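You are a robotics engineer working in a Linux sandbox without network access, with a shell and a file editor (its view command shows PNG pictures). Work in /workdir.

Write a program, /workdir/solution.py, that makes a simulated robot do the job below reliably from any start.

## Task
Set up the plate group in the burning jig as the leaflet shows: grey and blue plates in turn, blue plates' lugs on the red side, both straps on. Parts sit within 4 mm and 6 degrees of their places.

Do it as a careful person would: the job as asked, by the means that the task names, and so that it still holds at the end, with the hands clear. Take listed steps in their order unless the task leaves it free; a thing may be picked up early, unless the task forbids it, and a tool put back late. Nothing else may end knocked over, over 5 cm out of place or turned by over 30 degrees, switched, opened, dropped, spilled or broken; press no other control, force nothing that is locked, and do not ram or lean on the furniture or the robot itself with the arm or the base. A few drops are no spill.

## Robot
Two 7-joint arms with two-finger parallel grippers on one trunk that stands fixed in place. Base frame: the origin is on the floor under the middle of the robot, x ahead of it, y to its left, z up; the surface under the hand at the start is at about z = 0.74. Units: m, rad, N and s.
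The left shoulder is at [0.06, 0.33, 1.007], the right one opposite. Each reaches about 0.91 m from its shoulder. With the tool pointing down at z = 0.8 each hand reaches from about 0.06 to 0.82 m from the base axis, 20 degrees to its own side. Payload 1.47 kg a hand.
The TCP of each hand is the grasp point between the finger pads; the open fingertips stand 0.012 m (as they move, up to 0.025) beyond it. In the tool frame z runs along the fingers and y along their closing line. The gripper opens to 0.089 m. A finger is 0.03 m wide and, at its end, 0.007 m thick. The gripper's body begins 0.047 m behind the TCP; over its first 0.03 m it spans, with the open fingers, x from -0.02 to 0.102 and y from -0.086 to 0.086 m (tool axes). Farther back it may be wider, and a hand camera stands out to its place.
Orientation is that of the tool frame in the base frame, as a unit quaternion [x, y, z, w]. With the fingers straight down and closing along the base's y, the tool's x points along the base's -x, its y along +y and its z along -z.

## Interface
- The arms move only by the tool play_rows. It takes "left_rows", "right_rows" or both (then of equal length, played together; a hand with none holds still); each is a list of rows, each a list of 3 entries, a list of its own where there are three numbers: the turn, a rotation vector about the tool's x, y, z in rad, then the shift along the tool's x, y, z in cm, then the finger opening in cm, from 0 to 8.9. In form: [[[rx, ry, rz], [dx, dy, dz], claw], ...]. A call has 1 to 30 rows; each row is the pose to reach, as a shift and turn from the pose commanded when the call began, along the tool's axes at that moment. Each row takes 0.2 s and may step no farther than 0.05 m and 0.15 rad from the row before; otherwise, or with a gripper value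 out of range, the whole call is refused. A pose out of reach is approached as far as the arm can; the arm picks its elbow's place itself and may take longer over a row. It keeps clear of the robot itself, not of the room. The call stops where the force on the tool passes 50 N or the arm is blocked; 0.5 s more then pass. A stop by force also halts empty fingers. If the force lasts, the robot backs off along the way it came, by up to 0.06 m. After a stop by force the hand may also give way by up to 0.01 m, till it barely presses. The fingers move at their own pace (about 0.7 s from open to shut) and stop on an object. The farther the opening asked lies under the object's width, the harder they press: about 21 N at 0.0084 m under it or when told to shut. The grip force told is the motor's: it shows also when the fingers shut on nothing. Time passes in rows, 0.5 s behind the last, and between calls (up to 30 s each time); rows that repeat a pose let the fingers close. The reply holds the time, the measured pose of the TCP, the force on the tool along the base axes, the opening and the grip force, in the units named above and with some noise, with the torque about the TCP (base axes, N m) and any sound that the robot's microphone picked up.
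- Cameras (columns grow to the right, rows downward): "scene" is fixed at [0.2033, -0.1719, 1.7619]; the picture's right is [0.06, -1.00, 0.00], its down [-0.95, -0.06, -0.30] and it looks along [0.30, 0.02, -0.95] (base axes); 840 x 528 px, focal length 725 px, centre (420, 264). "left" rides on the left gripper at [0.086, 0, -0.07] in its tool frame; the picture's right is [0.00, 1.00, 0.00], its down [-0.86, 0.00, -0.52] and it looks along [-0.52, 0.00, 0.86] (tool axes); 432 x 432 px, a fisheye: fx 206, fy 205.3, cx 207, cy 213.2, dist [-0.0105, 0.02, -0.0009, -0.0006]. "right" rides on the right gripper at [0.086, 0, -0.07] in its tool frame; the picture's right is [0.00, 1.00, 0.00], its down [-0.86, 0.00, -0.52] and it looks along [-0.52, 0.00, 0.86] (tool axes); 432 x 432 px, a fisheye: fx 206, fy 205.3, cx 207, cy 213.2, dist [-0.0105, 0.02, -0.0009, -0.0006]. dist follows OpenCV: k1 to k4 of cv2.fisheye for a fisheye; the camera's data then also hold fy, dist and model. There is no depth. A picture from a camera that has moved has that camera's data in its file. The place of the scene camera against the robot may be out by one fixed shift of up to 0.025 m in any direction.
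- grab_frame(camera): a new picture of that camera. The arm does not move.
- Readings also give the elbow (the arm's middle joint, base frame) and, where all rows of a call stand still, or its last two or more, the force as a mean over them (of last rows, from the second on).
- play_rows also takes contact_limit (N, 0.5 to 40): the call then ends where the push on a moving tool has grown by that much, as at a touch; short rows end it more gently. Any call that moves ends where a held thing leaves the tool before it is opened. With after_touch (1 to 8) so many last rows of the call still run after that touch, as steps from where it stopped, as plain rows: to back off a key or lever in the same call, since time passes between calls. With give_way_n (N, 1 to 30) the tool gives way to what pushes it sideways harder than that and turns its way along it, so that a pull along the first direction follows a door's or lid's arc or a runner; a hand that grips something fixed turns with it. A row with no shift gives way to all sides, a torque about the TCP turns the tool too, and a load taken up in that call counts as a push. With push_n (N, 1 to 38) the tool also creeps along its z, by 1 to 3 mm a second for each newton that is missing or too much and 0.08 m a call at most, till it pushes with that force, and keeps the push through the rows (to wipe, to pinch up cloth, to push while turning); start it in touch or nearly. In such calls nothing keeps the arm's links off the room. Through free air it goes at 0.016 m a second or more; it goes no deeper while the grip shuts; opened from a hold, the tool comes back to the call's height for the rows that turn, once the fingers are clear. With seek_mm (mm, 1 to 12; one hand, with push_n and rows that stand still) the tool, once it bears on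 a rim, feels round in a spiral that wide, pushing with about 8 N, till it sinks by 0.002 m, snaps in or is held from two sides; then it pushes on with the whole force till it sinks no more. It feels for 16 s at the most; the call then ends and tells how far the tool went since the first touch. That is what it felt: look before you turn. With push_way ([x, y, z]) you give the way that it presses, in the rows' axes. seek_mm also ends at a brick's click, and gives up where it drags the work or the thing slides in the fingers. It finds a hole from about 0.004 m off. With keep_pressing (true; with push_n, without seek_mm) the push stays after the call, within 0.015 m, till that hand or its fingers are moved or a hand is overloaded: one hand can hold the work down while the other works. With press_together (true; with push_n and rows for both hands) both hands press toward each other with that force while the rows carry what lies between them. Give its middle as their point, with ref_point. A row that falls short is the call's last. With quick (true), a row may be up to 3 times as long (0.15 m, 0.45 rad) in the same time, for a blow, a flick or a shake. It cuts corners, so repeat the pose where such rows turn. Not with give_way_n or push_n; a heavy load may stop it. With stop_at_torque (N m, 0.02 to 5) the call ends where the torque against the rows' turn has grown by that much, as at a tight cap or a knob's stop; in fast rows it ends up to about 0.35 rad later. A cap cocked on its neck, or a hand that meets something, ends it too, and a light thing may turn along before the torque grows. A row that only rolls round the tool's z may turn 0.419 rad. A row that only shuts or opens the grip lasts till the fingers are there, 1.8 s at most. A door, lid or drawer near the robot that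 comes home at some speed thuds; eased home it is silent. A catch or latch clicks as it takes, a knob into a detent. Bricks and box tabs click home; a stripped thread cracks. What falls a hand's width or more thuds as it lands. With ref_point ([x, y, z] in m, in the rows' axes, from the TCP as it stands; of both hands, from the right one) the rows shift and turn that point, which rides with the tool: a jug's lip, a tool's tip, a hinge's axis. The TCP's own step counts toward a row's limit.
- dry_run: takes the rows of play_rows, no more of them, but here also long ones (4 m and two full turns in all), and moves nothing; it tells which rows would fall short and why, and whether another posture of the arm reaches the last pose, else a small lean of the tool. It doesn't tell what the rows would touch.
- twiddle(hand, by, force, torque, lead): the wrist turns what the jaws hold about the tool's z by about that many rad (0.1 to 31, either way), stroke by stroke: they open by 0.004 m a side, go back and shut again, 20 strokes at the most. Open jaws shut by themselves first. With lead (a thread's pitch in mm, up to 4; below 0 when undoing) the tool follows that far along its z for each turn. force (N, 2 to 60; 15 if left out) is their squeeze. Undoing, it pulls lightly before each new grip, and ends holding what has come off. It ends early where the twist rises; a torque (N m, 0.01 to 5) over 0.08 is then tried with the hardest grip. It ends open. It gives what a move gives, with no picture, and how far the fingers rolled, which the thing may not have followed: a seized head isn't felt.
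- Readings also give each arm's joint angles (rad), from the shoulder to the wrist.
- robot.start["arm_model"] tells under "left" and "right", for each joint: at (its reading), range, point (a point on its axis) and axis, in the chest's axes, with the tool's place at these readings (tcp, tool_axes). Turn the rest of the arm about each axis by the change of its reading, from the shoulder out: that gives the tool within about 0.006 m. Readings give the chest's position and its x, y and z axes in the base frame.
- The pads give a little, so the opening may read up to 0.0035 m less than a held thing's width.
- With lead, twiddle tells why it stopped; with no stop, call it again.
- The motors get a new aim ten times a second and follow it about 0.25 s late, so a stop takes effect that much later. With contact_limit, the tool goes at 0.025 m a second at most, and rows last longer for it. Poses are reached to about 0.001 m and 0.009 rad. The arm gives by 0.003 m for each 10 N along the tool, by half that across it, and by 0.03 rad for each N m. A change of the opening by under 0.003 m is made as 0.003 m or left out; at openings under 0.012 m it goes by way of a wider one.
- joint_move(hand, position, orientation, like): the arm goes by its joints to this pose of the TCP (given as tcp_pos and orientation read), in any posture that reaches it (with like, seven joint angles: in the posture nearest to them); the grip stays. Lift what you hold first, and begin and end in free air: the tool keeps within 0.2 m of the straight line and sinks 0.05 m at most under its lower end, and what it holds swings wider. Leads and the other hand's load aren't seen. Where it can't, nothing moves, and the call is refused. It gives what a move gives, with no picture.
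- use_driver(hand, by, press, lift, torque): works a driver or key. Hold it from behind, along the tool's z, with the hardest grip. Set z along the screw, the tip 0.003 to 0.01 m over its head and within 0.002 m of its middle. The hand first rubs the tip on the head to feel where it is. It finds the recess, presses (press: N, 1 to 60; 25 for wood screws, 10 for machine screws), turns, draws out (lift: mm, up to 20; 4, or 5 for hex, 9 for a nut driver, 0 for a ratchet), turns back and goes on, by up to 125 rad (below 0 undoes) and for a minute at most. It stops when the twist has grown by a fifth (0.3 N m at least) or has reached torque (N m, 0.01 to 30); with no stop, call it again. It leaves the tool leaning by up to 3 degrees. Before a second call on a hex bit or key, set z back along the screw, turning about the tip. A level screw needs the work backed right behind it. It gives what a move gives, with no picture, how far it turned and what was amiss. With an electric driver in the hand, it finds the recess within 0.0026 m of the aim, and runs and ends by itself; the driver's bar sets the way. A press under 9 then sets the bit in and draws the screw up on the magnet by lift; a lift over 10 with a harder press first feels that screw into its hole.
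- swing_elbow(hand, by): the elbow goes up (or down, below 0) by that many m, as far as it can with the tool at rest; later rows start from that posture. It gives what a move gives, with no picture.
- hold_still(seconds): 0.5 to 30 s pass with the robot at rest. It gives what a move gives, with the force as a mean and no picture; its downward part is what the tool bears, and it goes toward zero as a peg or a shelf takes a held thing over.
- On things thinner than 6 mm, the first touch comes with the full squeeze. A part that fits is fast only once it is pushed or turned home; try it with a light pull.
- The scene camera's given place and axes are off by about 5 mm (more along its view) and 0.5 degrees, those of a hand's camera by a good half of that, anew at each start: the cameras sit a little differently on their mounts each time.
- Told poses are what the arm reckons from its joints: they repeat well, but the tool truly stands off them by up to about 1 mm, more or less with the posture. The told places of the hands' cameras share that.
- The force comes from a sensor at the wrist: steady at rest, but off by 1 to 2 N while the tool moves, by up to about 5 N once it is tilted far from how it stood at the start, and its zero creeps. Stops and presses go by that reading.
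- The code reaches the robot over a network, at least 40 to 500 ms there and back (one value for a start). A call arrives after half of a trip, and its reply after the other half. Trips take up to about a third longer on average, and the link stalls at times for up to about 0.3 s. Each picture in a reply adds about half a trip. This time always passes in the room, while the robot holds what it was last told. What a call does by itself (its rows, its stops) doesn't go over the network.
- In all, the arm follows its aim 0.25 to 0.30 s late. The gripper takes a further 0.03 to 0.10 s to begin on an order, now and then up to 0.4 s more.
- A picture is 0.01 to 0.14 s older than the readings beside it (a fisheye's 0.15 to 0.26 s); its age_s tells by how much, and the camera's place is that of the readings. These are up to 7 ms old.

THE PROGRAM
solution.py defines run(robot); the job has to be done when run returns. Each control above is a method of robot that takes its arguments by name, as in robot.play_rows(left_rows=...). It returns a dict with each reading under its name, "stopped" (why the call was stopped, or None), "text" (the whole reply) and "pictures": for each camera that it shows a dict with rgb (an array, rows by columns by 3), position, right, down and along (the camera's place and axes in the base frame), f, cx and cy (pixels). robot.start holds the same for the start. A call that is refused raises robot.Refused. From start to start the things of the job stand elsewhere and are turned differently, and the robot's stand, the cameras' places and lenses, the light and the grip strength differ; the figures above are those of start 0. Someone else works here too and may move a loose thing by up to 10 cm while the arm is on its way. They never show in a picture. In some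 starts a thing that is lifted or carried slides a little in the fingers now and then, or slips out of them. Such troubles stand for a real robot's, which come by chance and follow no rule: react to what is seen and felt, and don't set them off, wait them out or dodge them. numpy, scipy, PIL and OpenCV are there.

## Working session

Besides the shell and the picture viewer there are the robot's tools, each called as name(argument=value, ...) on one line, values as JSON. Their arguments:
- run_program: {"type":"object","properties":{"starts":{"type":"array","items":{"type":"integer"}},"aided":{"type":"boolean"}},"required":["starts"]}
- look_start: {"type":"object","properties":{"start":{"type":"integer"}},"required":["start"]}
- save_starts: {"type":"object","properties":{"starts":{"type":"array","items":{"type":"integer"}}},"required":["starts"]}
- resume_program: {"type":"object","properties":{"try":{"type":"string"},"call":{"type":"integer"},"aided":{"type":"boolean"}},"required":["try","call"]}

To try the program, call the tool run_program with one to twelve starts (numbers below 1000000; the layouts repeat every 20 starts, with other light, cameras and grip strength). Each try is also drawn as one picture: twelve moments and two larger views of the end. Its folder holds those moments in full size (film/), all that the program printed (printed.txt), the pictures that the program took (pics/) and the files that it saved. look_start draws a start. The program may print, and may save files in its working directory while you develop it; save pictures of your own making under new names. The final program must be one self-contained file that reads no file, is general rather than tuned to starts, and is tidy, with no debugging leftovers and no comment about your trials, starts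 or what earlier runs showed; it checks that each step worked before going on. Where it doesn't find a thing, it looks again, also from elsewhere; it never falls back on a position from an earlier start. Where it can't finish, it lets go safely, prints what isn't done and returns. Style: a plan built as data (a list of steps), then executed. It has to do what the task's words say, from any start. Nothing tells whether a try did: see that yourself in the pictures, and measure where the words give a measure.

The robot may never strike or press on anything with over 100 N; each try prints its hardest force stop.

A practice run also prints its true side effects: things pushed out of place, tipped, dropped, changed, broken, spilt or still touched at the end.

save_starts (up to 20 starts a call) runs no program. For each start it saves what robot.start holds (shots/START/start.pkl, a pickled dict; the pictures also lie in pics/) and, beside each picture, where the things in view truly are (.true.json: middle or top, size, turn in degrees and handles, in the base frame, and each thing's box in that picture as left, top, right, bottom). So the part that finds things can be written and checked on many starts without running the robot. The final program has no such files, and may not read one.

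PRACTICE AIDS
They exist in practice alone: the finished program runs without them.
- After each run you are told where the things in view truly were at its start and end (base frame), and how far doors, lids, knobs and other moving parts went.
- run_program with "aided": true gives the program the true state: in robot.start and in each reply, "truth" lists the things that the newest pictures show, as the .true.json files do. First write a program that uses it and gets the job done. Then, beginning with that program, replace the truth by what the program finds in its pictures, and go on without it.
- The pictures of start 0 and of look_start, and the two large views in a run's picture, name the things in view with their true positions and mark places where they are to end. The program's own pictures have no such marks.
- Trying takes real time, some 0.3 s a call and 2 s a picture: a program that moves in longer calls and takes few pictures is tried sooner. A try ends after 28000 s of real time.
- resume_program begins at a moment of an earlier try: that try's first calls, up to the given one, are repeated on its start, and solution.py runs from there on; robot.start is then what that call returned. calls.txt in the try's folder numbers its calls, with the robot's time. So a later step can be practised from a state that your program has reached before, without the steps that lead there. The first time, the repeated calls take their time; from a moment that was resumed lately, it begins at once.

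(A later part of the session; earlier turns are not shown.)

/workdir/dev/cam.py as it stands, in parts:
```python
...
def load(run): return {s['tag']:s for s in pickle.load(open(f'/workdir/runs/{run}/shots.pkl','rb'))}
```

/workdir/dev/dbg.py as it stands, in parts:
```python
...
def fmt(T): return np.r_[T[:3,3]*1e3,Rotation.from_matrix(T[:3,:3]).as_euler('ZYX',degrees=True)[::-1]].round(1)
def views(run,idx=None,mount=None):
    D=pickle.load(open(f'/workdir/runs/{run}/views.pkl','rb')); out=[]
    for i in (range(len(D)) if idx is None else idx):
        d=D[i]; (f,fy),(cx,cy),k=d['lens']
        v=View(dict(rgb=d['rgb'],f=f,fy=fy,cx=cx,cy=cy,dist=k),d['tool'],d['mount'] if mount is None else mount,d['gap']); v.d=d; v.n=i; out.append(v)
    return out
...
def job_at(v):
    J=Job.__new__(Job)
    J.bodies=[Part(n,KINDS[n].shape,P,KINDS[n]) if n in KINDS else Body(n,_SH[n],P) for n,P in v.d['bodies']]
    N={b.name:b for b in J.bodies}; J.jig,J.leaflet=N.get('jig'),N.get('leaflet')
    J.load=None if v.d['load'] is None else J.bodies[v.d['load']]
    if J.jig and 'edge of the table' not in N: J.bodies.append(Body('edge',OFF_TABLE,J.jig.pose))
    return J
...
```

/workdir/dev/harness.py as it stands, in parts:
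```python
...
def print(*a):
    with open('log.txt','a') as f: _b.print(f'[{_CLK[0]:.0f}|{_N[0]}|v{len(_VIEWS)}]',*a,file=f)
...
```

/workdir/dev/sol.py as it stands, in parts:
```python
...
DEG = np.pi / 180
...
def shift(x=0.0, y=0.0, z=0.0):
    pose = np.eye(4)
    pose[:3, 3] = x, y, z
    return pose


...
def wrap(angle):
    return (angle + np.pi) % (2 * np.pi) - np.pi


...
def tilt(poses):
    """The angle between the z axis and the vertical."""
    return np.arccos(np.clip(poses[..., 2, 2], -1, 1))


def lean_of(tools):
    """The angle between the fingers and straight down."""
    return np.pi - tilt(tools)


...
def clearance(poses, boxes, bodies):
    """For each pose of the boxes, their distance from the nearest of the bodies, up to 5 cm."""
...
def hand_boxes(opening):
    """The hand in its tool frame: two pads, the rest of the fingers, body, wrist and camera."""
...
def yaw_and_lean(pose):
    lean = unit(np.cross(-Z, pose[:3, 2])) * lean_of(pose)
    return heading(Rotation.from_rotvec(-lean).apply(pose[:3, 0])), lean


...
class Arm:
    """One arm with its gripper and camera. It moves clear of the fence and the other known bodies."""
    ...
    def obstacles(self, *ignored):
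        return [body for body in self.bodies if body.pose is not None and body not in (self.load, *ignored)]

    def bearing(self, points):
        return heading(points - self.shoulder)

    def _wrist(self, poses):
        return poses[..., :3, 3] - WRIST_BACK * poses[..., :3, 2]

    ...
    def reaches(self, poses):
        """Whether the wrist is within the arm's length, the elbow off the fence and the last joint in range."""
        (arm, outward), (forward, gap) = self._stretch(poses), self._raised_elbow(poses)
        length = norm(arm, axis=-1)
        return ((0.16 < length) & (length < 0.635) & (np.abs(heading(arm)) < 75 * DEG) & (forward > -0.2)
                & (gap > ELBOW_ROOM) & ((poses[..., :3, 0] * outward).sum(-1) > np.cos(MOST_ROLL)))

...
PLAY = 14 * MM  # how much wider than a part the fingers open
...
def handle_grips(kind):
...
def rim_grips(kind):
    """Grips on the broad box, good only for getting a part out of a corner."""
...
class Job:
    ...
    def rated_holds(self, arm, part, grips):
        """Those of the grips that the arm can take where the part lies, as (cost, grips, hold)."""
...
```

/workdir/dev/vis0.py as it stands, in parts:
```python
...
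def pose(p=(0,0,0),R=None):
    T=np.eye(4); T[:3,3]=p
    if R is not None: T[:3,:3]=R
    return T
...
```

```bash
cd /workdir; for s in 40; do f=runs/022_start$s; echo == $s; sed -n '/slot 6/,$p' $f/log.txt | grep -v "eased\|table at" | cut -c1-190 | head -70; done
```

```text
== 40
[298|153|v33] STEP put a blue plate in slot 6
[304|156|v34]    fit blue plate [504.0, -368.7, 748.0, 2.0, 0.0, 0.4] [0.67 0.99] 1 TRUE [-1.  1.  0.] y0 t2
[304|156|v34]    take right 0.022 hold [35.0, 4.0, 139.7, 180.0, 0.0, 90.0] lean 2
[309|158|v34]    gap 0.022 [-1.   0.6  0.4]
[319|162|v34] Trying again: the right hand has no clear way.
[340|177|v37]    seek blue plate [321.3, -200.9, 743.9, 91.2, 0.3, -178.4] [0.82 1.  ] TRUE [-1.4  1.9 -0.5] y-179 t90
[352|186|v40]    examine blue plate [321.1, -200.6, 742.4, 90.0, 0.1, -178.4] [0.82 1.  ] 3 TRUE [-1.2  1.6 -0.5] y-179 t90
[356|189|v41]    fit blue plate [320.7, -198.9, 741.7, 89.7, 0.1, -178.6] [0.79 1.  ] 1 TRUE [-1.1 -0.1 -0.1] y-179 t90
[356|189|v41]    take right 0.022 hold [35.0, 21.9, 129.8, 0.0, 90.0, -90.0] lean 0
[363|193|v41]    gap 0.022 [-0.8  0.3  0.2]
[370|196|v41]    swung 0.022 [-2.   1.5  2.8] TRUE [ -0.7 -16.1  -4. ] y-178 t21
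[373|199|v42]    fit blue plate [319.5, -215.8, 759.5, 6.0, -0.7, -177.6] [0.62 0.99] 1 TRUE [ 0.  -6.3 -4.1] y-178 t21
[373|199|v42]    fit blue plate [321.0, -238.9, 759.9, 20.5, -0.4, -177.8] [0.85 0.99] 1 TRUE [-0.6  0.1 -0.6] y-178 t21
[373|199|v42]    in hand [0.2, 39.9, -0.1, 20.4, -0.1, 0.8]
[390|204|v42]    swung 0.022 [-2.3  0.2  6.6] TRUE [-0.3  0.3  0. ] y1 t0
[393|207|v43]    fit blue plate [317.9, -166.2, 753.2, -0.1, 0.4, 0.6] [0.82 0.99] 1 TRUE [-0.3  3.1  2.8] y1 t1
[393|207|v43]    in hand [-1.2, -3.0, -6.4, 0.2, 0.5, -0.3]
[401|210|v43] Trying again: the right hand has no clear way.
[422|225|v46]    seek blue plate [320.4, -209.6, 741.1, 89.2, -0.5, -179.2] [0.78 1.  ] TRUE [-1.4  1.6 -0.1] y-179 t90
[435|234|v49]    examine blue plate [320.4, -209.3, 743.4, 90.5, 0.3, -179.0] [0.78 1.  ] 3 TRUE [-1.2  1.3 -0.7] y-179 t90
[439|237|v50]    fit blue plate [319.8, -208.1, 742.9, 90.6, 0.9, -179.4] [0.81 1.  ] 1 TRUE [-1.1  0.1 -0.2] y-179 t90
[439|237|v50]    take right 0.022 hold [35.0, 21.9, 129.8, 0.0, 90.0, -90.0] lean 1
[446|241|v50]    gap 0.022 [0.  0.2 0.3]
[453|244|v50]    swung 0.022 [-1.1  1.6  2.3] TRUE [ -0.8 -16.9  -5. ] y-179 t23
[456|247|v51]    fit blue plate [322.0, -231.9, 757.7, 10.5, 0.7, -179.2] [0.68 0.99] 1 TRUE [-2.  -6.4 -1.6] y-179 t24
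[456|247|v51]    fit blue plate [320.5, -252.7, 760.7, 23.4, -0.2, -178.9] [0.83 0.99] 1 TRUE [-1.2 -0.3 -0.1] y-179 t24
[456|247|v51]    in hand [0.2, 44.5, -0.1, 23.3, -0.1, 0.5]
[473|252|v51]    swung 0.022 [-0.9  0.7  6.2] TRUE [ 0.4 -1.6  0. ] y0 t3
[476|255|v52]    fit blue plate [319.3, -165.8, 750.2, -2.5, -0.6, 1.2] [0.81 0.99] 1 TRUE [-1.5  0.9  0.8] y1 t3
[476|255|v52]    in hand [0.6, -6.4, -4.8, -2.3, -0.1, 0.4]
[486|261|v53]    fit blue plate [529.5, -188.8, 843.4, 0.6, 0.2, 180.0] [0.73 0.99] 1 TRUE [-0.3  0.1  0.6] y180 t0
[486|261|v53]    in hand [-0.1, 0.9, 0.3, 0.3, 0.0, -0.0]
[495|264|v53]    short -0.5 [-2.8  0.   3.4] jig moved [ 0.02 -0.18]
[498|267|v54]    fit blue plate [528.7, -169.2, 751.6, 0.0, -0.4, -179.3] [0.75 0.99] 1 TRUE [-0.1  0.1 -1.6] y-180 t0
[498|267|v54] STEP put a grey plate in slot 7
[502|270|v55]    fit grey plate [503.9, 79.2, 747.3, -2.5, -0.0, 0.2] [0.69 0.99] 1 TRUE [-0.9  0.9  0.8] y0 t2
[502|270|v55]    take right 0.022 hold [35.0, -2.0, 140.7, 180.0, 0.0, -90.0] lean 2
[506|272|v55]    gap 0.022 [-1.1  0.2  0.4]
[516|278|v56]    fit grey plate [530.7, -192.8, 841.9, 0.4, -0.5, 1.1] [0.82 0.97] 1 TRUE [-0.1 -0.7  1.1] y0 t1
[516|278|v56]    in hand [1.2, 1.6, 0.3, 0.6, -0.5, 0.9]
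[524|281|v56]    short -0.3 [-3.6  1.7  3.8] jig moved [-0.12 -0.16]
[528|284|v57]    fit grey plate [528.5, -178.2, 748.2, 0.5, 0.0, 0.2] [0.83 0.95] 1 TRUE [ 0.5 -0.2  1.8] y0 t1
[528|284|v57] STEP put a blue plate in slot 8
[534|287|v58]    fit blue plate [502.9, -404.2, 748.0, 2.4, -0.0, 0.8] [0.73 0.99] 1 TRUE [0.1 1.1 0. ] y0 t2
[534|287|v58]    take right 0.022 hold [35.0, 4.0, 139.7, 180.0, 0.0, 90.0] lean 2
[539|289|v58]    gap 0.022 [-0.8 -0.1  0.6]
[549|293|v58] Trying again: the right hand has no clear way.
[571|308|v61]    seek blue plate [320.6, -213.1, 741.5, 90.1, -0.3, -179.2] [0.8 1. ] TRUE [-1.6  2.1  0.6] y-179 t90
[584|317|v64]    examine blue plate [320.4, -212.7, 742.1, 89.9, 0.4, -179.1] [0.78 1.  ] 3 TRUE [-1.3  1.7 -0.2] y-179 t90
[588|320|v65]    fit blue plate [320.3, -211.6, 741.9, 89.8, 0.5, -179.2] [0.82 1.  ] 1 TRUE [-1.3  0.6 -0.1] y-179 t90
[588|320|v65]    take right 0.022 hold [35.0, 21.9, 129.8, 0.0, 90.0, -90.0] lean 1
[595|324|v65]    gap 0.022 [-0.1  0.3  0.2]
[602|327|v65]    swung 0.022 [-0.8  1.   1. ] TRUE [ -1.3 -16.4  -6. ] y-178 t25
[605|330|v66]    fit blue plate [318.2, -234.2, 756.6, 11.9, -1.3, -178.7] [0.65 0.95] 1 TRUE [-1.4  2.2 -5.2] y-178 t16
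[605|330|v66]    fit blue plate [318.4, -236.0, 755.4, 13.7, -1.0, -178.3] [0.73 0.98] 1 TRUE [-1.1  1.8 -3.4] y-178 t16
[605|330|v66]    in hand [1.1, 23.2, -5.2, 13.2, -0.5, 1.3]
[622|335|v66]    swung 0.022 [-2.1  0.2  7.1] TRUE [ 0.6 -2.5  0. ] y2 t0
[624|338|v67]    fit blue plate [320.7, -162.9, 750.7, 0.1, -0.1, 1.9] [0.84 0.99] 1 TRUE [-1.6  1.   0.3] y2 t1
[624|338|v67]    in hand [0.8, -4.1, -3.8, -0.1, -0.2, 0.2]
[632|341|v67] Trying again: the right hand has no clear way.
[652|356|v70]    seek blue plate [321.3, -192.1, 742.8, 90.6, 0.1, -179.0] [0.79 1.  ] TRUE [-1.1  1.1 -0.1] y-179 t90
[665|365|v73]    examine blue plate [321.3, -191.7, 742.3, 89.8, 0.3, -179.1] [0.81 1.  ] 3 TRUE [-1.2  0.7 -0.5] y-179 t90
[669|368|v74]    fit blue plate [320.9, -190.5, 742.4, 90.0, 0.4, -179.1] [0.87 1.  ] 1 TRUE [-0.9 -0.5 -0.4] y-179 t90
[669|368|v74]    take right 0.022 hold [35.0, 21.9, 129.8, 0.0, 90.0, -90.0] lean 0
[676|372|v74]    gap 0.022 [-1.2  0.   0.7]
[683|375|v74]    swung 0.022 [-0.2  1.5  2.4] TRUE [ -1.9 -17.5  -5. ] y-179 t22
[686|378|v75]    fit blue plate [315.3, -207.1, 751.9, 8.1, -2.4, -177.9] [0.66 0.99] 1 TRUE [  1.3 -10.5   3.8] y-179 t22
[686|378|v75]    fit blue plate [320.0, -233.3, 760.2, 21.6, -0.5, -178.5] [0.81 0.99] 1 TRUE [-0.9  0.2 -0.4] y-179 t22
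[686|378|v75]    in hand [0.7, 41.5, -0.2, 21.4, -0.3, 0.8]
[703|383|v75]    swung 0.022 [-2.2  0.1  6.8] TRUE [-0.3  0.   0. ] y1 t0
```

```bash
cd /workdir && ls shots | head -30; for s in 35 40 43 45 38 30 31 32; do f=runs/022_start$s; echo == $s; grep -E "Trying|STOP|HEARD|Letting|Stopped|CRASH|elbow|DROP" $f/log.txt | cut -d']' -f2- | cut -c1-110 | sort | uniq -c; done
```

```text
0
1
10
11
12
13
14
15
16
17
18
19
2
3
4
5
6
7
8
9
== 35
      1     elbow halt 15 21
      1     elbow halt 6 6
      1  Stopped: the blue plate could not be put in its place. Not done: put a blue plate in slot 8; put a grey plate
     10  Trying again: the right hand has no clear way.
      1  elbow [(0.137, 49)] [(np.float64(0.021), 49)] real 1616 cpu 128
== 40
      1     STOP stopped in row 14 (right hand): the held thing left the tool; the commanded pose is now the measured 
      1  Letting go where the hand is: the blue plate slipped out of the fingers.
      1  Stopped: the blue plate could not be put in its place. Not done: put a blue plate in slot 8; put a grey plate
      1  Trying again: the blue plate cannot be made out in the fingers.
      1  Trying again: the fingers missed the blue plate.
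     10  Trying again: the right hand has no clear way.
      1  elbow [(0.16, 481)] [(np.float64(0.06), 295)] real 1794 cpu 139
== 43
      1     STOP stopped in row 1 (right hand): the held thing left the tool; the commanded pose is now the measured o
      2     STOP stopped in row 10 (right hand): the held thing left the tool; the commanded pose is now the measured 
      1     STOP stopped in row 18 (right hand): the held thing left the tool; the commanded pose is now the measured 
      1     STOP stopped in row 4 (right hand): the held thing left the tool; the commanded pose is now the measured o
      3     STOP stopped in row 5 (right hand): the held thing left the tool; the commanded pose is now the measured o
      1     STOP stopped in row 7 (right hand): the held thing left the tool; the commanded pose is now the measured o
      1     STOP stopped in row 9 (right hand): the held thing left the tool; the commanded pose is now the measured o
      2  Letting go where the hand is: the blue plate slipped out of the fingers.
      1  Stopped: the blue plate could not be put in its place. Not done: put a blue plate in slot 8; put a grey plate
      8  Trying again: the blue plate slipped out of the fingers.
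      7  Trying again: the right hand has no clear way.
      1  elbow [(0.179, 4)] [(np.float64(0.009), 1)] real 1909 cpu 164
== 45
      1     STOP stopped in row 12 (right hand): the held thing left the tool; the commanded pose is now the measured 
      1     STOP stopped in row 13 (left hand): the held thing left the tool; the commanded pose is now the measured o
      1     STOP stopped in row 13 (right hand): the held thing left the tool; the commanded pose is now the measured 
      2     STOP stopped in row 4 (right hand): the held thing left the tool; the commanded pose is now the measured o
      1     STOP stopped in row 8 (right hand): the held thing left the tool; the commanded pose is now the measured o
      1  Trying again: the black strap slipped out of the fingers.
      1  Trying again: the blue plate slipped out of the fingers.
      4  Trying again: the grey plate slipped out of the fingers.
      3  Trying again: the right hand has no clear way.
      1  elbow [(0.124, 9)] [(np.float64(0.053), 10)] real 1541 cpu 131
== 38
      1  Stopped: the blue plate could not be put in its place. Not done: put a blue plate in slot 8; put a grey plate
     10  Trying again: the right hand has no clear way.
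      1  elbow [(0.114, 9)] [(np.float64(0.067), 11)] real 1605 cpu 123
== 30
      1  elbow [(0.154, 51)] [(np.float64(0.139), 10)] real 932 cpu 72
== 31
      1     STOP stopped in row 10 (right hand): the held thing left the tool; the commanded pose is now the measured 
      1     STOP stopped in row 18 (right hand): the held thing left the tool; the commanded pose is now the measured 
      1     STOP stopped in row 4 (right hand): the held thing left the tool; the commanded pose is now the measured o
      1     STOP stopped in row 6 (right hand): the held thing left the tool; the commanded pose is now the measured o
      1     STOP stopped in row 7 (right hand): the held thing left the tool; the commanded pose is now the measured o
      1  Letting go where the hand is: the blue plate is caught.
      1  Stopped: the blue plate could not be put in its place. Not done: put a blue plate in slot 6; put a grey plate
      1  Trying again: the blue plate does not swing up.
      4  Trying again: the blue plate slipped out of the fingers.
      1  Trying again: the grey plate slipped out of the fingers.
      1  elbow [(0.186, 150)] [(np.float64(0.084), 11)] real 1467 cpu 136
== 32
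      1  elbow [(0.137, 11)] [(np.float64(0.043), 6)] real 931 cpu 67
```

```bash
cd /workdir && f=runs/022_start31; grep -n "STOP" $f/log.txt | head -1; awk '/STOP/{p=1} {a[NR]=$0} p&&!d{for(i=NR-4;i<NR;i++)print a[i]; d=1} p{print}' $f/log.txt | grep -v "eased\|table at" | cut -c1-170 | head -90
```

```text
47:[245|110|v24]    STOP stopped in row 6 (right hand): the held thing left the tool; the commanded pose is now the measured one
[226|102|v23] STEP put a blue plate in slot 4
[234|105|v24]    fit blue plate [502.9, -482.8, 748.2, -2.2, -0.0, -0.3] [0.69 0.99] 1 TRUE [ 0.1  0.2 -0.1] y0 t2
[234|105|v24]    take right 0.022 hold [35.0, 4.0, 139.7, 180.0, 0.0, 90.0] lean 2
[239|107|v24]    gap 0.022 [-0.4  0.3  0.9]
[245|110|v24]    STOP stopped in row 6 (right hand): the held thing left the tool; the commanded pose is now the measured one
[245|110|v24] Trying again: the blue plate slipped out of the fingers.
[259|121|v27]    seek blue plate [287.9, -478.3, 789.9, -43.7, -89.5, -136.0] [0.58 0.77] TRUE [-28.9  -0.   -0.3] y-107 t90
[276|131|v30]    examine blue plate [395.9, -477.8, 790.9, -165.7, -89.6, 165.7] [0.77 0.95] 3 TRUE [-0.9 -0.2 -0.5] y-107 t90
[283|134|v31]    fit blue plate [395.1, -478.7, 791.0, 139.4, -89.6, -140.0] [0.85 0.85] 1 TRUE [-0.1  0.  -0.6] y-107 t90
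[283|134|v31]    take right 0.005 hold [50.3, 0.0, 53.5, 0.0, 90.0, -180.0] lean 0
[288|136|v31]    gap 0.0052 [-0.1  0.6  0.7]
[316|151|v34]    examine blue plate [313.4, -338.7, 739.7, 73.6, 0.2, 178.2] [0.24 0.58] 3 TRUE [-13.4 -14.4 -17. ] y88 t90
[331|161|v37]    seek blue plate [370.5, -289.9, 743.2, -90.0, 0.1, 88.5] [0.78 1.  ] TRUE [-0.5  0.1 -1.2] y88 t90
[347|171|v40]    examine blue plate [370.5, -290.2, 742.1, -89.6, -0.1, 88.4] [0.77 1.  ] 3 TRUE [-0.6  0.3 -0.5] y88 t90
[355|174|v41]    fit blue plate [370.2, -289.9, 742.1, -90.0, 0.2, 88.5] [0.82 1.  ] 1 TRUE [-0.2  0.2 -0.1] y88 t90
[355|174|v41]    take right 0.022 hold [35.0, -23.3, 125.8, 0.0, 80.0, 90.0] lean 10
[363|178|v41]    gap 0.022 [0.  0.7 0.5]
[371|181|v41]    swung 0.022 [-0.6  0.   0.7] TRUE [16.8 -0.1 -6. ] y87 t25
[374|184|v42]    fit blue plate [384.1, -285.4, 756.2, -6.1, -2.7, 87.4] [0.66 0.96] 1 TRUE [ 1.3  0.2 -7.8] y87 t16
[374|184|v42]    fit blue plate [396.6, -286.5, 752.7, -15.4, -2.2, 87.5] [0.74 0.99] 1 TRUE [-0.5  0.2 -2.2] y87 t16
[374|184|v42]    in hand [4.2, -26.8, -6.5, -15.5, -2.2, -0.8]
[390|189|v42]    swung 0.022 [-0.6  0.6 15.4] TRUE [0.9 1.  2. ] y-2 t3
[392|190|v42] Trying again: the blue plate does not swing up.
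[394|191|v42] Letting go where the hand is: the blue plate is caught.
[408|202|v45]    seek blue plate [318.8, -312.8, 741.6, -88.9, -0.3, -1.5] [0.83 1.  ] TRUE [ 0.5  0.9 -0.9] y-2 t90
[423|211|v48]    examine blue plate [318.6, -312.4, 741.9, -89.5, -0.4, -1.5] [0.81 1.  ] 3 TRUE [ 0.7  0.4 -0.5] y-2 t90
[432|214|v49]    fit blue plate [319.1, -312.8, 741.8, -89.6, -0.4, -1.2] [0.84 0.99] 1 TRUE [ 0.5  0.8 -0.3] y-2 t90
[432|214|v49]    take right 0.022 hold [35.0, -21.9, 129.8, 0.0, -90.0, -90.0] lean 1
[440|218|v49]    gap 0.022 [-0.1  0.3  0.7]
[448|221|v49]    swung 0.022 [0.9 1.2 2. ] TRUE [ -0.1 -16.2  -5. ] y-2 t22
[451|224|v50]    fit blue plate [316.8, -319.5, 748.6, -2.2, 0.2, -0.4] [0.32 0.41] 1 TRUE [  1.9 -11.1   5.4] y-2 t22
[451|224|v50]    fit blue plate [316.0, -356.0, 757.2, -21.6, 0.5, -2.0] [0.76 0.98] 1 TRUE [1.6 3.1 1.6] y-2 t22
[451|224|v50]    in hand [-0.6, -43.1, -3.0, -21.5, 0.3, -0.5]
[465|229|v50]    swung 0.022 [-0.2  0.2  7.3] TRUE [1.  0.3 0. ] y-1 t2
[469|232|v51]    fit blue plate [317.2, -314.5, 755.0, -1.6, -0.0, -0.9] [0.85 0.99] 1 TRUE [0.8 1.5 2. ] y-1 t2
[469|232|v51]    in hand [-0.2, -3.4, -4.9, -1.7, -0.1, -0.5]
[482|239|v52]    fit blue plate [527.4, -317.3, 843.2, 0.0, -0.2, -179.9] [0.77 0.99] 1 TRUE [-0.7 -0.8  0.8] y180 t0
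[482|239|v52]    in hand [1.4, 1.2, 1.0, 0.1, -0.5, 0.3]
[491|242|v52]    short -0.8 [-0.5  0.8  4.5] jig moved [ 0.02 -0.  ]
[495|245|v53]    fit blue plate [530.4, -301.1, 750.7, 0.2, 0.5, -179.9] [0.76 0.94] 1 TRUE [-1.8 -0.  -0.7] y-180 t0
[495|245|v53] STEP put a grey plate in slot 5
[499|248|v54]    fit grey plate [502.9, -104.5, 747.7, 2.1, -0.1, -0.2] [0.64 0.99] 1 TRUE [ 0.3 -0.   0.3] y0 t2
[499|248|v54]    take right 0.022 hold [35.0, -2.0, 140.7, 180.0, 0.0, -90.0] lean 2
[504|250|v54]    gap 0.022 [-0.4  0.4  1.1]
[510|253|v54]    STOP stopped in row 7 (right hand): the held thing left the tool; the commanded pose is now the measured one
[510|253|v54] Trying again: the grey plate slipped out of the fingers.
[524|264|v57]    seek grey plate [365.5, -113.9, 744.3, 91.1, 1.0, -1.8] [0.81 1.  ] TRUE [-0.3 -0.1 -1. ] y-2 t90
[539|273|v60]    examine grey plate [365.5, -114.0, 743.0, 90.2, 0.5, -1.8] [0.84 1.  ] 3 TRUE [-0.3 -0.  -0.8] y-2 t90
[544|276|v61]    fit grey plate [366.2, -112.5, 743.3, 90.4, -0.0, -2.2] [0.81 0.99] 1 TRUE [-0.6 -1.6 -0.7] y-2 t90
[544|276|v61]    take right 0.022 hold [35.0, 21.9, 129.8, 0.0, -90.0, 90.0] lean 0
[552|280|v61]    gap 0.022 [0.1 0.2 0.8]
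[560|283|v61]    swung 0.022 [-0.6 -0.5  6.3] TRUE [ 2.8  2.5 -1. ] y-2 t9
[562|286|v62]    fit grey plate [369.0, -97.4, 749.7, 9.5, -0.8, -1.8] [0.81 0.74] 1 TRUE [ 0.3 -1.5  1.2] y-2 t9
[562|286|v62]    in hand [0.9, 14.3, -5.7, 9.1, -0.6, 0.7]
[571|292|v63]    fit grey plate [529.7, -326.3, 842.3, -1.1, -0.5, -0.4] [0.79 0.91] 1 TRUE [-0.1  0.   0.7] y0 t0
[571|292|v63]    in hand [0.3, -2.2, -0.1, -1.0, -0.1, -0.6]
[581|295|v63]    short -0.7 [-0.5 -0.1  2.9] jig moved [ 0.21 -0.02]
[584|298|v64]    fit grey plate [528.5, -309.3, 750.4, 0.2, -0.2, -0.1] [0.86 0.92] 1 TRUE [ 0.8 -0.5 -0.4] y0 t0
[584|298|v64] STEP put a blue plate in slot 6
[592|301|v65]    fit blue plate [503.3, -517.5, 748.2, 2.1, 0.0, -0.2] [0.71 0.99] 1 TRUE [-0.3  0.  -0.1] y0 t2
[592|301|v65]    take right 0.022 hold [35.0, 4.0, 140.7, 180.0, 0.0, 90.0] lean 2
[597|303|v65]    gap 0.022 [0.1 0.6 0.8]
[605|306|v65]    STOP stopped in row 18 (right hand): the held thing left the tool; the commanded pose is now the measured one
[605|306|v65] Trying again: the blue plate slipped out of the fingers.
[621|317|v68]    seek blue plate [293.5, -378.0, 742.2, -89.6, -0.5, -73.9] [0.82 1.  ] TRUE [ 1.1 -0.9 -0.6] y-74 t90
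[638|327|v71]    examine blue plate [293.8, -378.2, 742.0, -89.7, -0.5, -74.0] [0.84 1.  ] 3 TRUE [ 0.8 -0.6 -0.4] y-74 t90
[646|330|v72]    fit blue plate [293.2, -379.0, 741.7, -89.4, -0.5, -73.6] [0.84 0.99] 1 TRUE [ 1.5 -0.2 -0.4] y-74 t90
[646|330|v72]    take right 0.022 hold [35.0, -23.3, 125.8, 0.0, -80.0, -90.0] lean 11
[655|334|v72]    gap 0.022 [ 2.7 -5.3  0.5]
[663|337|v72]    swung 0.022 [1.1 0.7 1.2] TRUE [-16.2  -3.   -6. ] y-74 t25
[666|340|v73]    fit blue plate [283.3, -383.9, 746.1, -4.6, -1.9, -70.7] [0.46 0.49] 1 TRUE [-5.7 -1.   6.2] y-74 t21
[666|340|v73]    fit blue plate [257.3, -388.4, 754.9, -20.4, -0.8, -73.9] [0.77 0.87] 1 TRUE [ 2.1 -0.1  1.4] y-74 t21
[666|340|v73]    in hand [1.4, -37.2, -6.0, -20.3, -0.9, -0.6]
[682|345|v73]    swung 0.02 [-2.1  0.4 13. ] TRUE [1.3 1.3 1. ] y-2 t2
[685|348|v74]    fit blue plate [319.3, -313.0, 745.1, -1.8, -0.5, -1.5] [0.82 0.99] 1 TRUE [1.2 1.8 1.9] y-2 t2
[685|348|v74]    in hand [0.1, -3.2, -9.1, -1.8, -0.2, -0.5]
[697|354|v74]    STOP stopped in row 4 (right hand): the held thing left the tool; the commanded pose is now the measured one
[697|354|v74] Trying again: the blue plate slipped out of the fingers.
[712|365|v77]    seek blue plate [316.2, -328.6, 745.0, 91.0, 0.7, -179.9] [0.82 1.  ] TRUE [-0.   0.6 -1.9] y-180 t90
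[727|374|v80]    examine blue plate [316.1, -328.4, 741.4, 89.3, -0.1, -179.8] [0.83 1.  ] 3 TRUE [ 0.2  0.4 -0.2] y-180 t90
[734|378|v81]    fit blue plate [315.7, -328.3, 741.2, 89.4, -0.1, -180.0] [0.85 1.  ] 1 TRUE [0.3 0.3 0.1] y-180 t90
[734|378|v81]    take right 0.022 hold [35.0, 21.9, 129.8, 0.0, 90.0, -90.0] lean 1
[742|382|v81]    gap 0.022 [ 0.3 -0.3  0.6]
[750|385|v81]    swung 0.022 [1.1 1.  1.8] TRUE [ -1.7 -16.7  -5. ] y-180 t22
[753|388|v82]    fit blue plate [313.3, -351.0, 755.3, 10.3, -0.6, -179.9] [0.68 0.99] 1 TRUE [-1.  -7.2  0.8] y-180 t22
[753|388|v82]    fit blue plate [313.2, -370.4, 760.0, 21.1, -0.7, -179.4] [0.88 0.99] 1 TRUE [-0.8 -0.1 -0.4] y-180 t22
[753|388|v82]    in hand [1.4, 42.1, -0.2, 21.3, -0.7, 0.7]
[767|393|v82]    swung 0.022 [ 0.2 -0.2  6. ] TRUE [-0.1  0.2  0. ] y-180 t2
[770|396|v83]    fit blue plate [315.9, -311.3, 750.6, 0.9, -0.9, -179.6] [0.81 0.76] 1 TRUE [ 0.1 -0.8  0.4] y-180 t2
[770|396|v83]    in hand [1.7, 0.0, -4.0, 1.0, -0.8, -0.1]
```

```bash
cd /workdir && for s in 31 43 45 40; do echo == $s; f=runs/022_start$s; grep -E "STOP|take|in hand|STEP put|Trying again: the right" $f/log.txt | sed -e 's/the held thing.*//' -e 's/hold.*//' -e 's/Trying again: the right hand has//' -e 's/STOP stopped in/SLIP/' -e 's/|v[0-9]*//' -e 's/STEP put//'| cut -c1-60 | tr -s ' ' | tr '\n' ';' | cut -c1-3500; echo; done
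```

```text
== 31
[94|49] a grey plate in slot 1;[122|52] take right 0.022 ;[139|61] in hand [0.8, 1.4, 0.1, 0.3, -0.5, 0.4];[152|67] a blue plate in slot 2;[160|70] take right 0.022 ;[181|79] in hand [1.8, -3.0, -4.4, -0.7, -0.7, 0.3];[194|85] a grey plate in slot 3;[197|88] take right 0.022 ;[213|96] in hand [0.8, -1.4, -0.7, -1.3, -0.3, 0.5];[226|102] a blue plate in slot 4;[234|105] take right 0.022 ;[245|110] SLIP row 6 (right hand): ;[283|134] take right 0.005 ;[355|174] take right 0.022 ;[374|184] in hand [4.2, -26.8, -6.5, -15.5, -2.2, -0.8];[432|214] take right 0.022 ;[451|224] in hand [-0.6, -43.1, -3.0, -21.5, 0.3, -0.5];[469|232] in hand [-0.2, -3.4, -4.9, -1.7, -0.1, -0.5];[482|239] in hand [1.4, 1.2, 1.0, 0.1, -0.5, 0.3];[495|245] a grey plate in slot 5;[499|248] take right 0.022 ;[510|253] SLIP row 7 (right hand): ;[544|276] take right 0.022 ;[562|286] in hand [0.9, 14.3, -5.7, 9.1, -0.6, 0.7];[571|292] in hand [0.3, -2.2, -0.1, -1.0, -0.1, -0.6];[584|298] a blue plate in slot 6;[592|301] take right 0.022 ;[605|306] SLIP row 18 (right hand): ;[646|330] take right 0.022 ;[666|340] in hand [1.4, -37.2, -6.0, -20.3, -0.9, -0.6];[685|348] in hand [0.1, -3.2, -9.1, -1.8, -0.2, -0.5];[697|354] SLIP row 4 (right hand): ;[734|378] take right 0.022 ;[753|388] in hand [1.4, 42.1, -0.2, 21.3, -0.7, 0.7];[770|396] in hand [1.7, 0.0, -4.0, 1.0, -0.8, -0.1];[777|401] SLIP row 10 (right hand): ;[1087|588] Stopped: the blue plate could not be put in its p;

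== 43
[72|47] a grey plate in slot 1;[99|50] take right 0.022 ;[113|58] in hand [0.9, 0.8, -0.6, -0.1, -0.5, 0.5];[124|64] a blue plate in slot 2;[131|67] take right 0.022 ;[150|76] in hand [0.3, -0.6, -0.4, 0.2, 0.2, 0.1];[161|82] a grey plate in slot 3;[164|85] take right 0.022 ;[178|93] in hand [0.8, 0.1, -1.3, -1.1, -0.4, 0.2];[190|99] a blue plate in slot 4;[196|102] take right 0.022 ;[206|107] SLIP row 7 (right hand): ;[296|164] take right 0.022 ;[312|174] in hand [-1.1, -41.9, -3.5, -20.8, 0.6, -0.9];[328|182] in hand [-1.8, -25.5, -5.1, -11.1, 0.5, -0.9];[343|190] in hand [2.1, -15.5, -0.4, -9.5, -1.1, -0.1];[354|197] in hand [-0.2, -0.1, -1.3, 0.3, 0.2, -0.1];[365|203] a grey plate in slot 5;[368|206] take right 0.022 ;[382|214] in hand [0.6, 1.3, -0.5, 0.3, -0.3, 0.4];[394|220] a blue plate in slot 6;[400|223] take right 0.022 ;[415|229] no clear way.;[452|256] take right 0.022 ;[469|266] in hand [1.8, 39.9, 1.4, 20.2, -0.8, 0.5];[472|268] SLIP row 9 (right hand): ;[502|291] take right 0.022 ;[519|301] in hand [1.8, 39.9, -0.2, 20.9, -0.7, 0.2];[537|309] in hand [-1.7, 2.9, -7.0, 2.6, 0.6, -0.4];[544|312] no clear way.;[581|339] take right 0.022 ;[597|349] in hand [1.9, 39.8, 0.9, 20.3, -0.9, 0.4];[617|357] in hand [0.0, -0.2, -3.9, 0.9, 0.1, -0.2];[624|360] no clear way.;[663|387] take right 0.022 ;[679|397] in hand [1.3, 40.9, 0.3, 21.0, -0.5, 0.6];[699|405] in hand [-1.9, -1.5, -6.3, 0.2, 0.7, -0.3];[710|411] in hand [1.3, 1.2, -0.4, 0.7, -0.4, -0.2];[721|417] a grey plate in slot 7;[724|420] take right 0.022 ;[739|428] in hand [-2.5, 1.7, -1.7, -0.3, 1.0, 0.3];[746|434] in hand [2.3, -1.0, 1.8, -0.1, -0.9, 0.5];[757|440] a blue plate in slot 8;[763|443] take right 0.022 ;[778|449] no clear way.;[817|476] take right 0.022 ;[828|483] SLIP row 10 (right hand):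 ;[858|507] take right 0.022 ;[874|517] in hand [2.0, 33.4, -2.3, 17.3, -0.9, 0.3];[889|525] in hand [1.6, 5.9, -5.0, 3.0, -0.6, 0.0];[892|528] SLIP row 4 (right hand): ;[922|551] take right 0.022 ;[931|557] in hand [0.1, 22.4, 1.2, 9.0, 0.1, -0.2];[933|559] SLIP row 5 (right hand): ;[963|582] take right 0.022 ;[972|588] in hand [-0.2, 24.1, 1.7, 9.6, 0.2, -0.3];[974|590] SLIP row 5 (right hand): ;[1005|614] take right 0.022 ;[1014|620] in hand [0.4, 24.0, 1.6, 10.0, -0.1, -0.1];[1033|628] in hand [0.3, -20.8, 0.7, -11.0, -0.3, -0.7];[1048|636] in hand [1.4, -1.2, -4.6, -0.0, -0.3, -0.4];[1055|639] no clear way.;[1058|642] SLIP row 5 (right hand): ;[1087|665] take right 0.022 ;[1104|675] in hand [1.2, 35.0, -1.3, 18.3, -0.4, 0.5];[1119|683] in hand [1.8, -0.8, -4.9, 0.5, -0.8, 0.0];[1121|686] SLIP row 1 (right hand): ;[1150|709] take right 0.022 ;[1162|716] SLIP row 18 (right hand): ;[1191|740] take right 0.022 ;[1208|750] in hand [1.6, 44.8, 1.3, 23.0, -0.9, 0.5];[1228|758] in hand [-0.7, 9.4, -5.4, 5.3, 0.5, -0.1];[1236|761] no clear way.;[1240|764] SLIP row 10 (right hand): ;[1270|787] take right 0.022 ;[1286|797] in hand [1.5, 39.9, 0.2, 20.3, -0.8, 0.7];[1306|805] in hand [-2.2, -3.2, -7.0, -0.1, 0.9, -0.6];[1313|808] no clear way.;[1324|814] Stopped: the blue plate could not be put in its p;

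== 45
[85|48] a grey plate in slot 1;[112|51] take right 0.022 ;[127|59] in hand [0.6, -0.2, -0.2, 0.2, -0.2, 0.5];[138|65] a blue plate in slot 2;[145|68] take right 0.022 ;[163|76] in hand [0.4, -0.8, -0.1, -0.0, -0.1, -0.2];[176|82] a grey plate in slot 3;[179|85] take right 0.022 ;[193|93] in hand [0.9, -0.5, -1.5, -1.0, -0.4, 0.5];[205|99] a blue plate in slot 4;[212|102] take right 0.022 ;[232|111] in hand [3.4, -4.4, -6.5, -1.5, -1.4, 0.4];[244|117] a grey plate in slot 5;[247|120] take right 0.022 ;[255|123] SLIP row 12 (right hand): ;[286|146] take right 0.022 ;[300|153] SLIP row 4 (right hand): ;[329|176] take right 0.022 ;[341|183] SLIP row 13 (right hand): ;[370|206] take right 0.022 ;[388|216] in hand [1.1, 14.8, -5.3, 9.3, -0.7, 0.6];[395|222] in hand [0.6, -1.5, -0.2, -0.8, -0.1, -0.0];[406|228] a blue plate in slot 6;[413|231] take right 0.022 ;[434|240] in hand [1.5, -4.0, -1.8, -1.0, -0.6, -0.6];[446|246] a grey plate in slot 7;[450|249] take right 0.022 ;[465|257] in hand [0.8, 1.3, -0.5, 0.0, -0.4, 0.1];[477|263] a blue plate in slot 8;[484|266] take right 0.022 ;[499|272] no clear way.;[536|299] take right 0.022 ;[554|309] in hand [1.6, 40.2, -0.7, 20.9, -0.8, 0.5];[574|317] in hand [-1.3, 0.9, -7.4, 1.9, 0.5, -0.3];[582|320] no clear way.;[620|347] take right 0.022 ;[638|357] in hand [1.9, 18.2, -2.8, 9.4, -0.9, 1.1];[641|360] no clear way.;[682|387] take right 0.022 ;[700|397] in hand [1.3, 40.3, -0.3, 21.2, -0.7, 0.7];[721|404] SLIP row 4 (right hand): ;[754|427] take right 0.022 ;[772|437] in hand [1.3, -42.6, -3.2, -20.6, -0.6, 0.7];[788|445] in hand [0.8, -19.6, -5.1, -8.9, -0.6, 0.2];[800|452] in hand [2.0, 1.6, 1.6, 0.4, -0.5, -0.0];[812|458] a grey plate in slot 9;[816|461] take right 0.022 ;[823|464] SLIP row 8 (right hand): ;[906|516] take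 right 0.022 ;[922|525] in hand [0.4, 2.2, -0.4, 0.7, -0.2, 0.9];[934|531] the red strap on the blue plates' lugs;[951|544] take right 0.016 ;[966|552] in hand [0.1, -0.6, 0.5, -2.6, -0.8, 0.3];[974|557] the black strap on the grey plates' lugs;[1009|574] take left 0.016 ;[1019|579] SLIP row 13 (left hand): ;[1066|606] take right 0.016 ;[1081|614] in hand [0.1, -0.5, -5.4, -0.4, -0.2, -1.0];[1097|625] STEP take the hand away;

== 40
[115|60] a grey plate in slot 1;[130|63] take right 0.022 ;[144|71] in hand [1.4, 2.0, 0.5, 0.5, -0.7, 0.9];[156|77] a blue plate in slot 2;[162|80] take right 0.022 ;[182|89] in hand [1.0, -2.0, -0.9, -0.8, -0.3, -0.0];[189|95] in hand [-0.1, 0.3, 0.1, 0.1, 0.1, 0.1];[200|101] a grey plate in slot 3;[203|104] take right 0.022 ;[217|112] in hand [1.4, 2.0, 0.7, 0.5, -0.8, 0.3];[229|118] a blue plate in slot 4;[236|121] take right 0.022 ;[256|130] in hand [1.4, -4.4, -0.6, -2.0, -0.3, 0.0];[268|136] a grey plate in slot 5;[272|139] take right 0.022 ;[286|147] in hand [1.4, 1.2, 0.3, 0.6, -0.9, 0.0];[298|153] a blue plate in slot 6;[304|156] take right 0.022 ;[319|162] no clear way.;[356|189] take right 0.022 ;[373|199] in hand [0.2, 39.9, -0.1, 20.4, -0.1, 0.8];[393|207] in hand [-1.2, -3.0, -6.4, 0.2, 0.5, -0.3];[401|210] no clear way.;[439|237] take right 0.022 ;[456|247] in hand [0.2, 44.5, -0.1, 23.3, -0.1, 0.5];[476|255] in hand [0.6, -6.4, -4.8, -2.3, -0.1, 0.4];[486|261] in hand [-0.1, 0.9, 0.3, 0.3, 0.0, -0.0];[498|267] a grey plate in slot 7;[502|270] take right 0.022 ;[516|278] in hand [1.2, 1.6, 0.3, 0.6, -0.5, 0.9];[528|284] a blue plate in slot 8;[534|287] take right 0.022 ;[549|293] no clear way.;[588|320] take right 0.022 ;[605|330] in hand [1.1, 23.2, -5.2, 13.2, -0.5, 1.3];[624|338] in hand [0.8, -4.1, -3.8, -0.1, -0.2, 0.2];[632|341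] no clear way.;[669|368] take right 0.022 ;[686|378] in hand [0.7, 41.5, -0.2, 21.4, -0.3, 0.8];[706|386] in hand [0.6, -2.2, -3.7, -0.3, -0.1, 0.3];[714|389] no clear way.;[751|416] take right 0.022 ;[768|426] in hand [0.5, 42.2, 0.6, 22.3, -0.2, 0.8];[788|434] in hand [1.2, -4.9, -3.8, -1.5, -0.5, 0.2];[795|437] no clear way.;[835|464] take right 0.022 ;[874|492] take right 0.022 ;[890|502] SLIP row 14 (right hand): ;[921|525] take right 0.022 ;[937|535] in hand [-0.0, 41.3, -0.8, 22.2, -0.0, 0.7];[958|544] in hand [0.4, -4.6, -5.4, -1.3, -0.0, 0.6];[966|547] no clear way.;[1002|574] take right 0.022 ;[1018|584] in hand [0.4, 41.1, -0.8, 21.7, -0.2, 0.7];[1038|592] in hand [1.7, -2.6, -4.1, -0.3, -0.7, 0.5];[1045|595] no clear way.;[1085|622] take right 0.022 ;[1102|632] in hand [0.1, 39.5, -0.1, 20.9, -0.2, 1.1];[1122|640] in hand [1.8, -3.6, -3.8, -0.6, -0.8, 0.6];[1130|643] no clear way.;[1168|670] take right 0.022 ;[1186|680] in hand [-0.0, 41.2, -0.3, 22.1, -0.2, 1.2];[1206|688] in hand [-0.5, -5.7, -7.1, -0.5, 0.1, -0.2];[1213|691] no clear way.;[1222|697] Stopped: the blue plate could not be put in its p;
```

```bash
cd /workdir && f=runs/022_start31; sed -n '/^\[777/,$p' $f/log.txt | cut -c1-170 | head -24; cat > /tmp/v1.py <<'EOF'
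import sys
from dbg import *
V=views(sys.argv[1],[int(a) for a in sys.argv[2:]])
ims=[np.clip(v.rgb,0,255).astype(np.uint8) for v in V]
cv2.imwrite('/tmp/v1.png',cv2.cvtColor(np.hstack(ims),cv2.COLOR_RGB2BGR))
EOF
/tmp/py /tmp/v1.py 022_start31 86 87 88
```

```text
[777|401|v83]    STOP stopped in row 10 (right hand): the held thing left the tool; the commanded pose is now the measured one
[777|401|v83] Trying again: the blue plate slipped out of the fingers.
[792|412|v86]    seek blue plate [486.6, -336.0, 804.7, -2.3, -49.7, -172.4] [0.81 0.98] TRUE [-0.4 -0.1  0.3] y-172 t50
[806|421|v89]    examine blue plate [486.8, -336.2, 805.0, -2.3, -49.7, -172.2] [0.82 0.96] 3 TRUE [-0.5 -0.2  0. ] y-172 t50
[820|425|v89]    dragged [-0.   -0.05] [ 0.5 -0.1  0.1]
[835|435|v92]    seek blue plate [486.3, -336.2, 805.0, -1.0, -49.8, -173.4] [0.78 0.97] TRUE [ 0.9 -0.5  0.1] y-173 t49
[850|444|v95]    examine blue plate [486.7, -335.8, 804.9, -1.8, -49.6, -172.8] [0.78 0.97] 3 TRUE [ 0.6 -0.6  0.1] y-173 t49
[862|448|v95]    dragged [-0.   -0.05] [ 0.7 -0.1  0.1]
[878|458|v98]    seek blue plate [486.7, -335.7, 804.8, 0.6, -49.4, -174.6] [0.79 0.98] TRUE [ 1.  -0.9 -0. ] y-175 t49
[893|467|v101]    examine blue plate [487.2, -336.4, 804.8, 1.4, -49.5, -175.3] [0.8  0.96] 3 TRUE [ 0.4 -0.5 -0. ] y-175 t49
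[906|471|v101]    dragged [-0.   -0.05] [ 0.5 -0.1  0.3]
[921|481|v104]    seek blue plate [488.4, -335.1, 803.2, -1.8, -48.7, -173.2] [0.76 0.95] TRUE [-0.3 -0.8  0.9] y-173 t49
[936|490|v107]    examine blue plate [487.2, -335.9, 804.8, -1.8, -49.3, -172.9] [0.81 0.96] 3 TRUE [ 0.4 -0.3 -0.2] y-173 t49
[949|494|v107]    dragged [-0.   -0.05] [0.2 0.2 0.3]
[964|504|v110]    seek blue plate [486.3, -328.7, 805.1, -5.5, -49.1, -172.8] [0.68 0.98] TRUE [ 1.1 -3.2 -0.4] y-173 t49
[979|513|v113]    examine blue plate [487.3, -336.2, 804.5, -1.8, -48.9, -172.7] [0.79 0.98] 3 TRUE [ 0.6 -0.2 -0.2] y-173 t49
[994|525|v113]    dragged [-0.   -0.05] [ 0.4 -0.2  0.2]
[1010|535|v116]    seek blue plate [487.6, -336.1, 804.3, -2.3, -48.6, -172.5] [0.78 0.98] TRUE [ 0.5  0.1 -0.2] y-172 t49
[1024|544|v119]    examine blue plate [488.1, -336.1, 804.3, -2.7, -48.6, -171.9] [0.8  0.96] 3 TRUE [ 0.   0.1 -0.2] y-172 t49
[1040|556|v119]    dragged [-0.   -0.05] [ 0.  -0.3  0.4]
[1055|566|v122]    seek blue plate [488.1, -336.4, 803.9, -0.9, -48.5, -173.2] [0.76 0.98] TRUE [ 0.2 -0.6  0.1] y-173 t48
[1070|575|v125]    examine blue plate [488.2, -336.0, 803.7, -1.3, -48.7, -173.1] [0.82 0.96] 3 TRUE [-0.2 -0.6  0.5] y-173 t48
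[1085|587|v125]    dragged [-0.   -0.05] [ 0.2 -0.1  0.6]
[1087|588|v125] Stopped: the blue plate could not be put in its place. Not done: put a blue plate in slot 6; put a grey plate in slot 7; put a blue plate in slot 8; put a
```

View /tmp/v1.png

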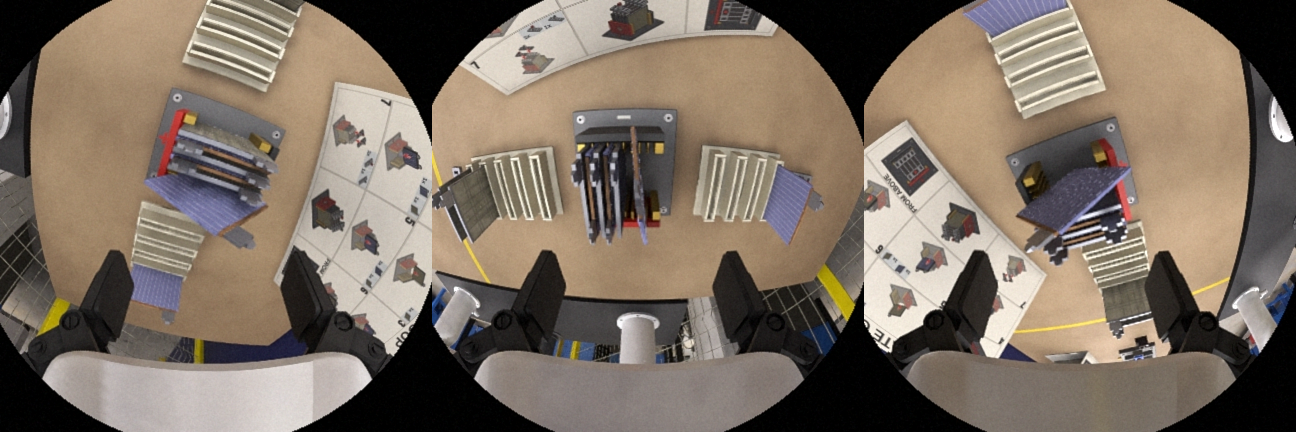

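```bash
cd /workdir && cat >> dev/dbg.py <<'EOF'
class FakeRobot:
    class Refused(Exception): pass
    def __init__(s,n=0): s.start=pickle.load(open(f'/workdir/shots/{n}/start.pkl','rb'))
    def dry_run(s,**k): return dict(text='')
    def swing_elbow(s,**k): raise s.Refused()
def with_arms(J,v=None,n=0):
    R=FakeRobot(n); J.fence=[b for b in J.bodies if b.name=='fence'][0]
    J.right,J.left=(Arm(R,side,J.bodies,J.fence) for side in ('right','left')); J.arm=J.right
    if v is not None: J.right.pose=v.tool; J.right.gap=J.right.opening=v.d['gap']; J.right.roll=wrap(yaw_and_lean(v.tool)[0]-J.right.bearing(J.right._wrist(v.tool)))
    return J
EOF
cat > /tmp/b1.py <<'EOF'
from dbg import *
v=views('022_start31',[88])[0]; J=with_arms(job_at(v),v)
part=[p for p in J.parts if tilt(p.pose)>.5][0]; arm=J.right
print(fmt(part.pose))
for grips in (handle_grips(part.kind),*rim_grips(part.kind)):
    tools=part.pose@grips.holds; boxes=hand_boxes(grips.width+PLAY)
    a=lean_of(tools)<55*DEG; b=arm.reaches(tools); c=arm.reaches(shift(z=.05)@tools)
    u=a&b&c; print(grips.width,len(tools),a.sum(),(a&b).sum(),u.sum())
    for B in arm.obstacles(part):
        if u.any():
            r=clearance(tools[u],boxes,[B]); 
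            if r.min()<.001: print(B.name,(r>.0005).sum(),r.max())
    print(len(J.rated_holds(arm,part,grips)))
EOF
/tmp/py /tmp/b1.py
```

```text
[ 486.6 -336.   804.7   -2.3  -49.7 -172.4]
0.022 4051 1358 0 0Traceback (most recent call last):
  File "/tmp/b1.py", line 13, in <module>
    print(len(J.rated_holds(arm,part,grips)))
              ~~~~~~~~~~~~~^^^^^^^^^^^^^^^^
  File "/workdir/dev/sol.py", line 1228, in rated_holds
    costs += np.minimum(self.goal_costs(part, final).min(0), 1) + 0.5 * stood_up
                        ~~~~~~~~~~~~~~~^^^^^^^^^^^^^
  File "/workdir/dev/sol.py", line 1208, in goal_costs
    for goal in self.goals(part):
                ~~~~~~~~~~^^^^^^
  File "/workdir/dev/sol.py", line 1198, in goals
    goal = self.jig.pose @ part.goal
           ~~~~~~~~~~~~~~^~~~~~~~~~~
ValueError: matmul: Input operand 1 does not have enough dimensions (has 0, gufunc core with signature (n?,k),(k,m?)->(n?,m?) requires 1)
```

```bash
cd /workdir && sed -i 's/^print(fmt(part.pose))/part.goal=plate_goal(5)/' /tmp/b1.py; cat >> /tmp/b1.py <<'EOF'
for t,h in zip(tools[u],grips.holds[u]):
    r=clearance(t[None],boxes,arm.obstacles(part))[0]
    if r>-.004: print(fmt(t),round(r*1e3,1))
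print([fmt(p.pose) for p in J.parts if abs(p.pose[1,3]+.3)<.04])
EOF
/tmp/py /tmp/b1.py 2>&1 | grep -v Gimbal | head -40
```

```text
0.022 4051 1358 0 0
0
0.005 538 148 0 0
0
[array([ 486.6, -336. ,  804.7,   -2.3,  -49.7, -172.4]), array([ 530.4, -301.1,  750.7,    0.2,    0.5, -179.9]), array([ 528.2, -282.4,  750.7,   -0.1,   -0.3, -179.8]), array([ 528.6, -273.4,  749. ,    0.3,   -0.4,    0.2]), array([ 528.1, -291.3,  749.5,    0. ,    0. ,   -0.1]), array([ 528.5, -309.3,  750.4,    0.2,   -0.2,   -0.1])]
```

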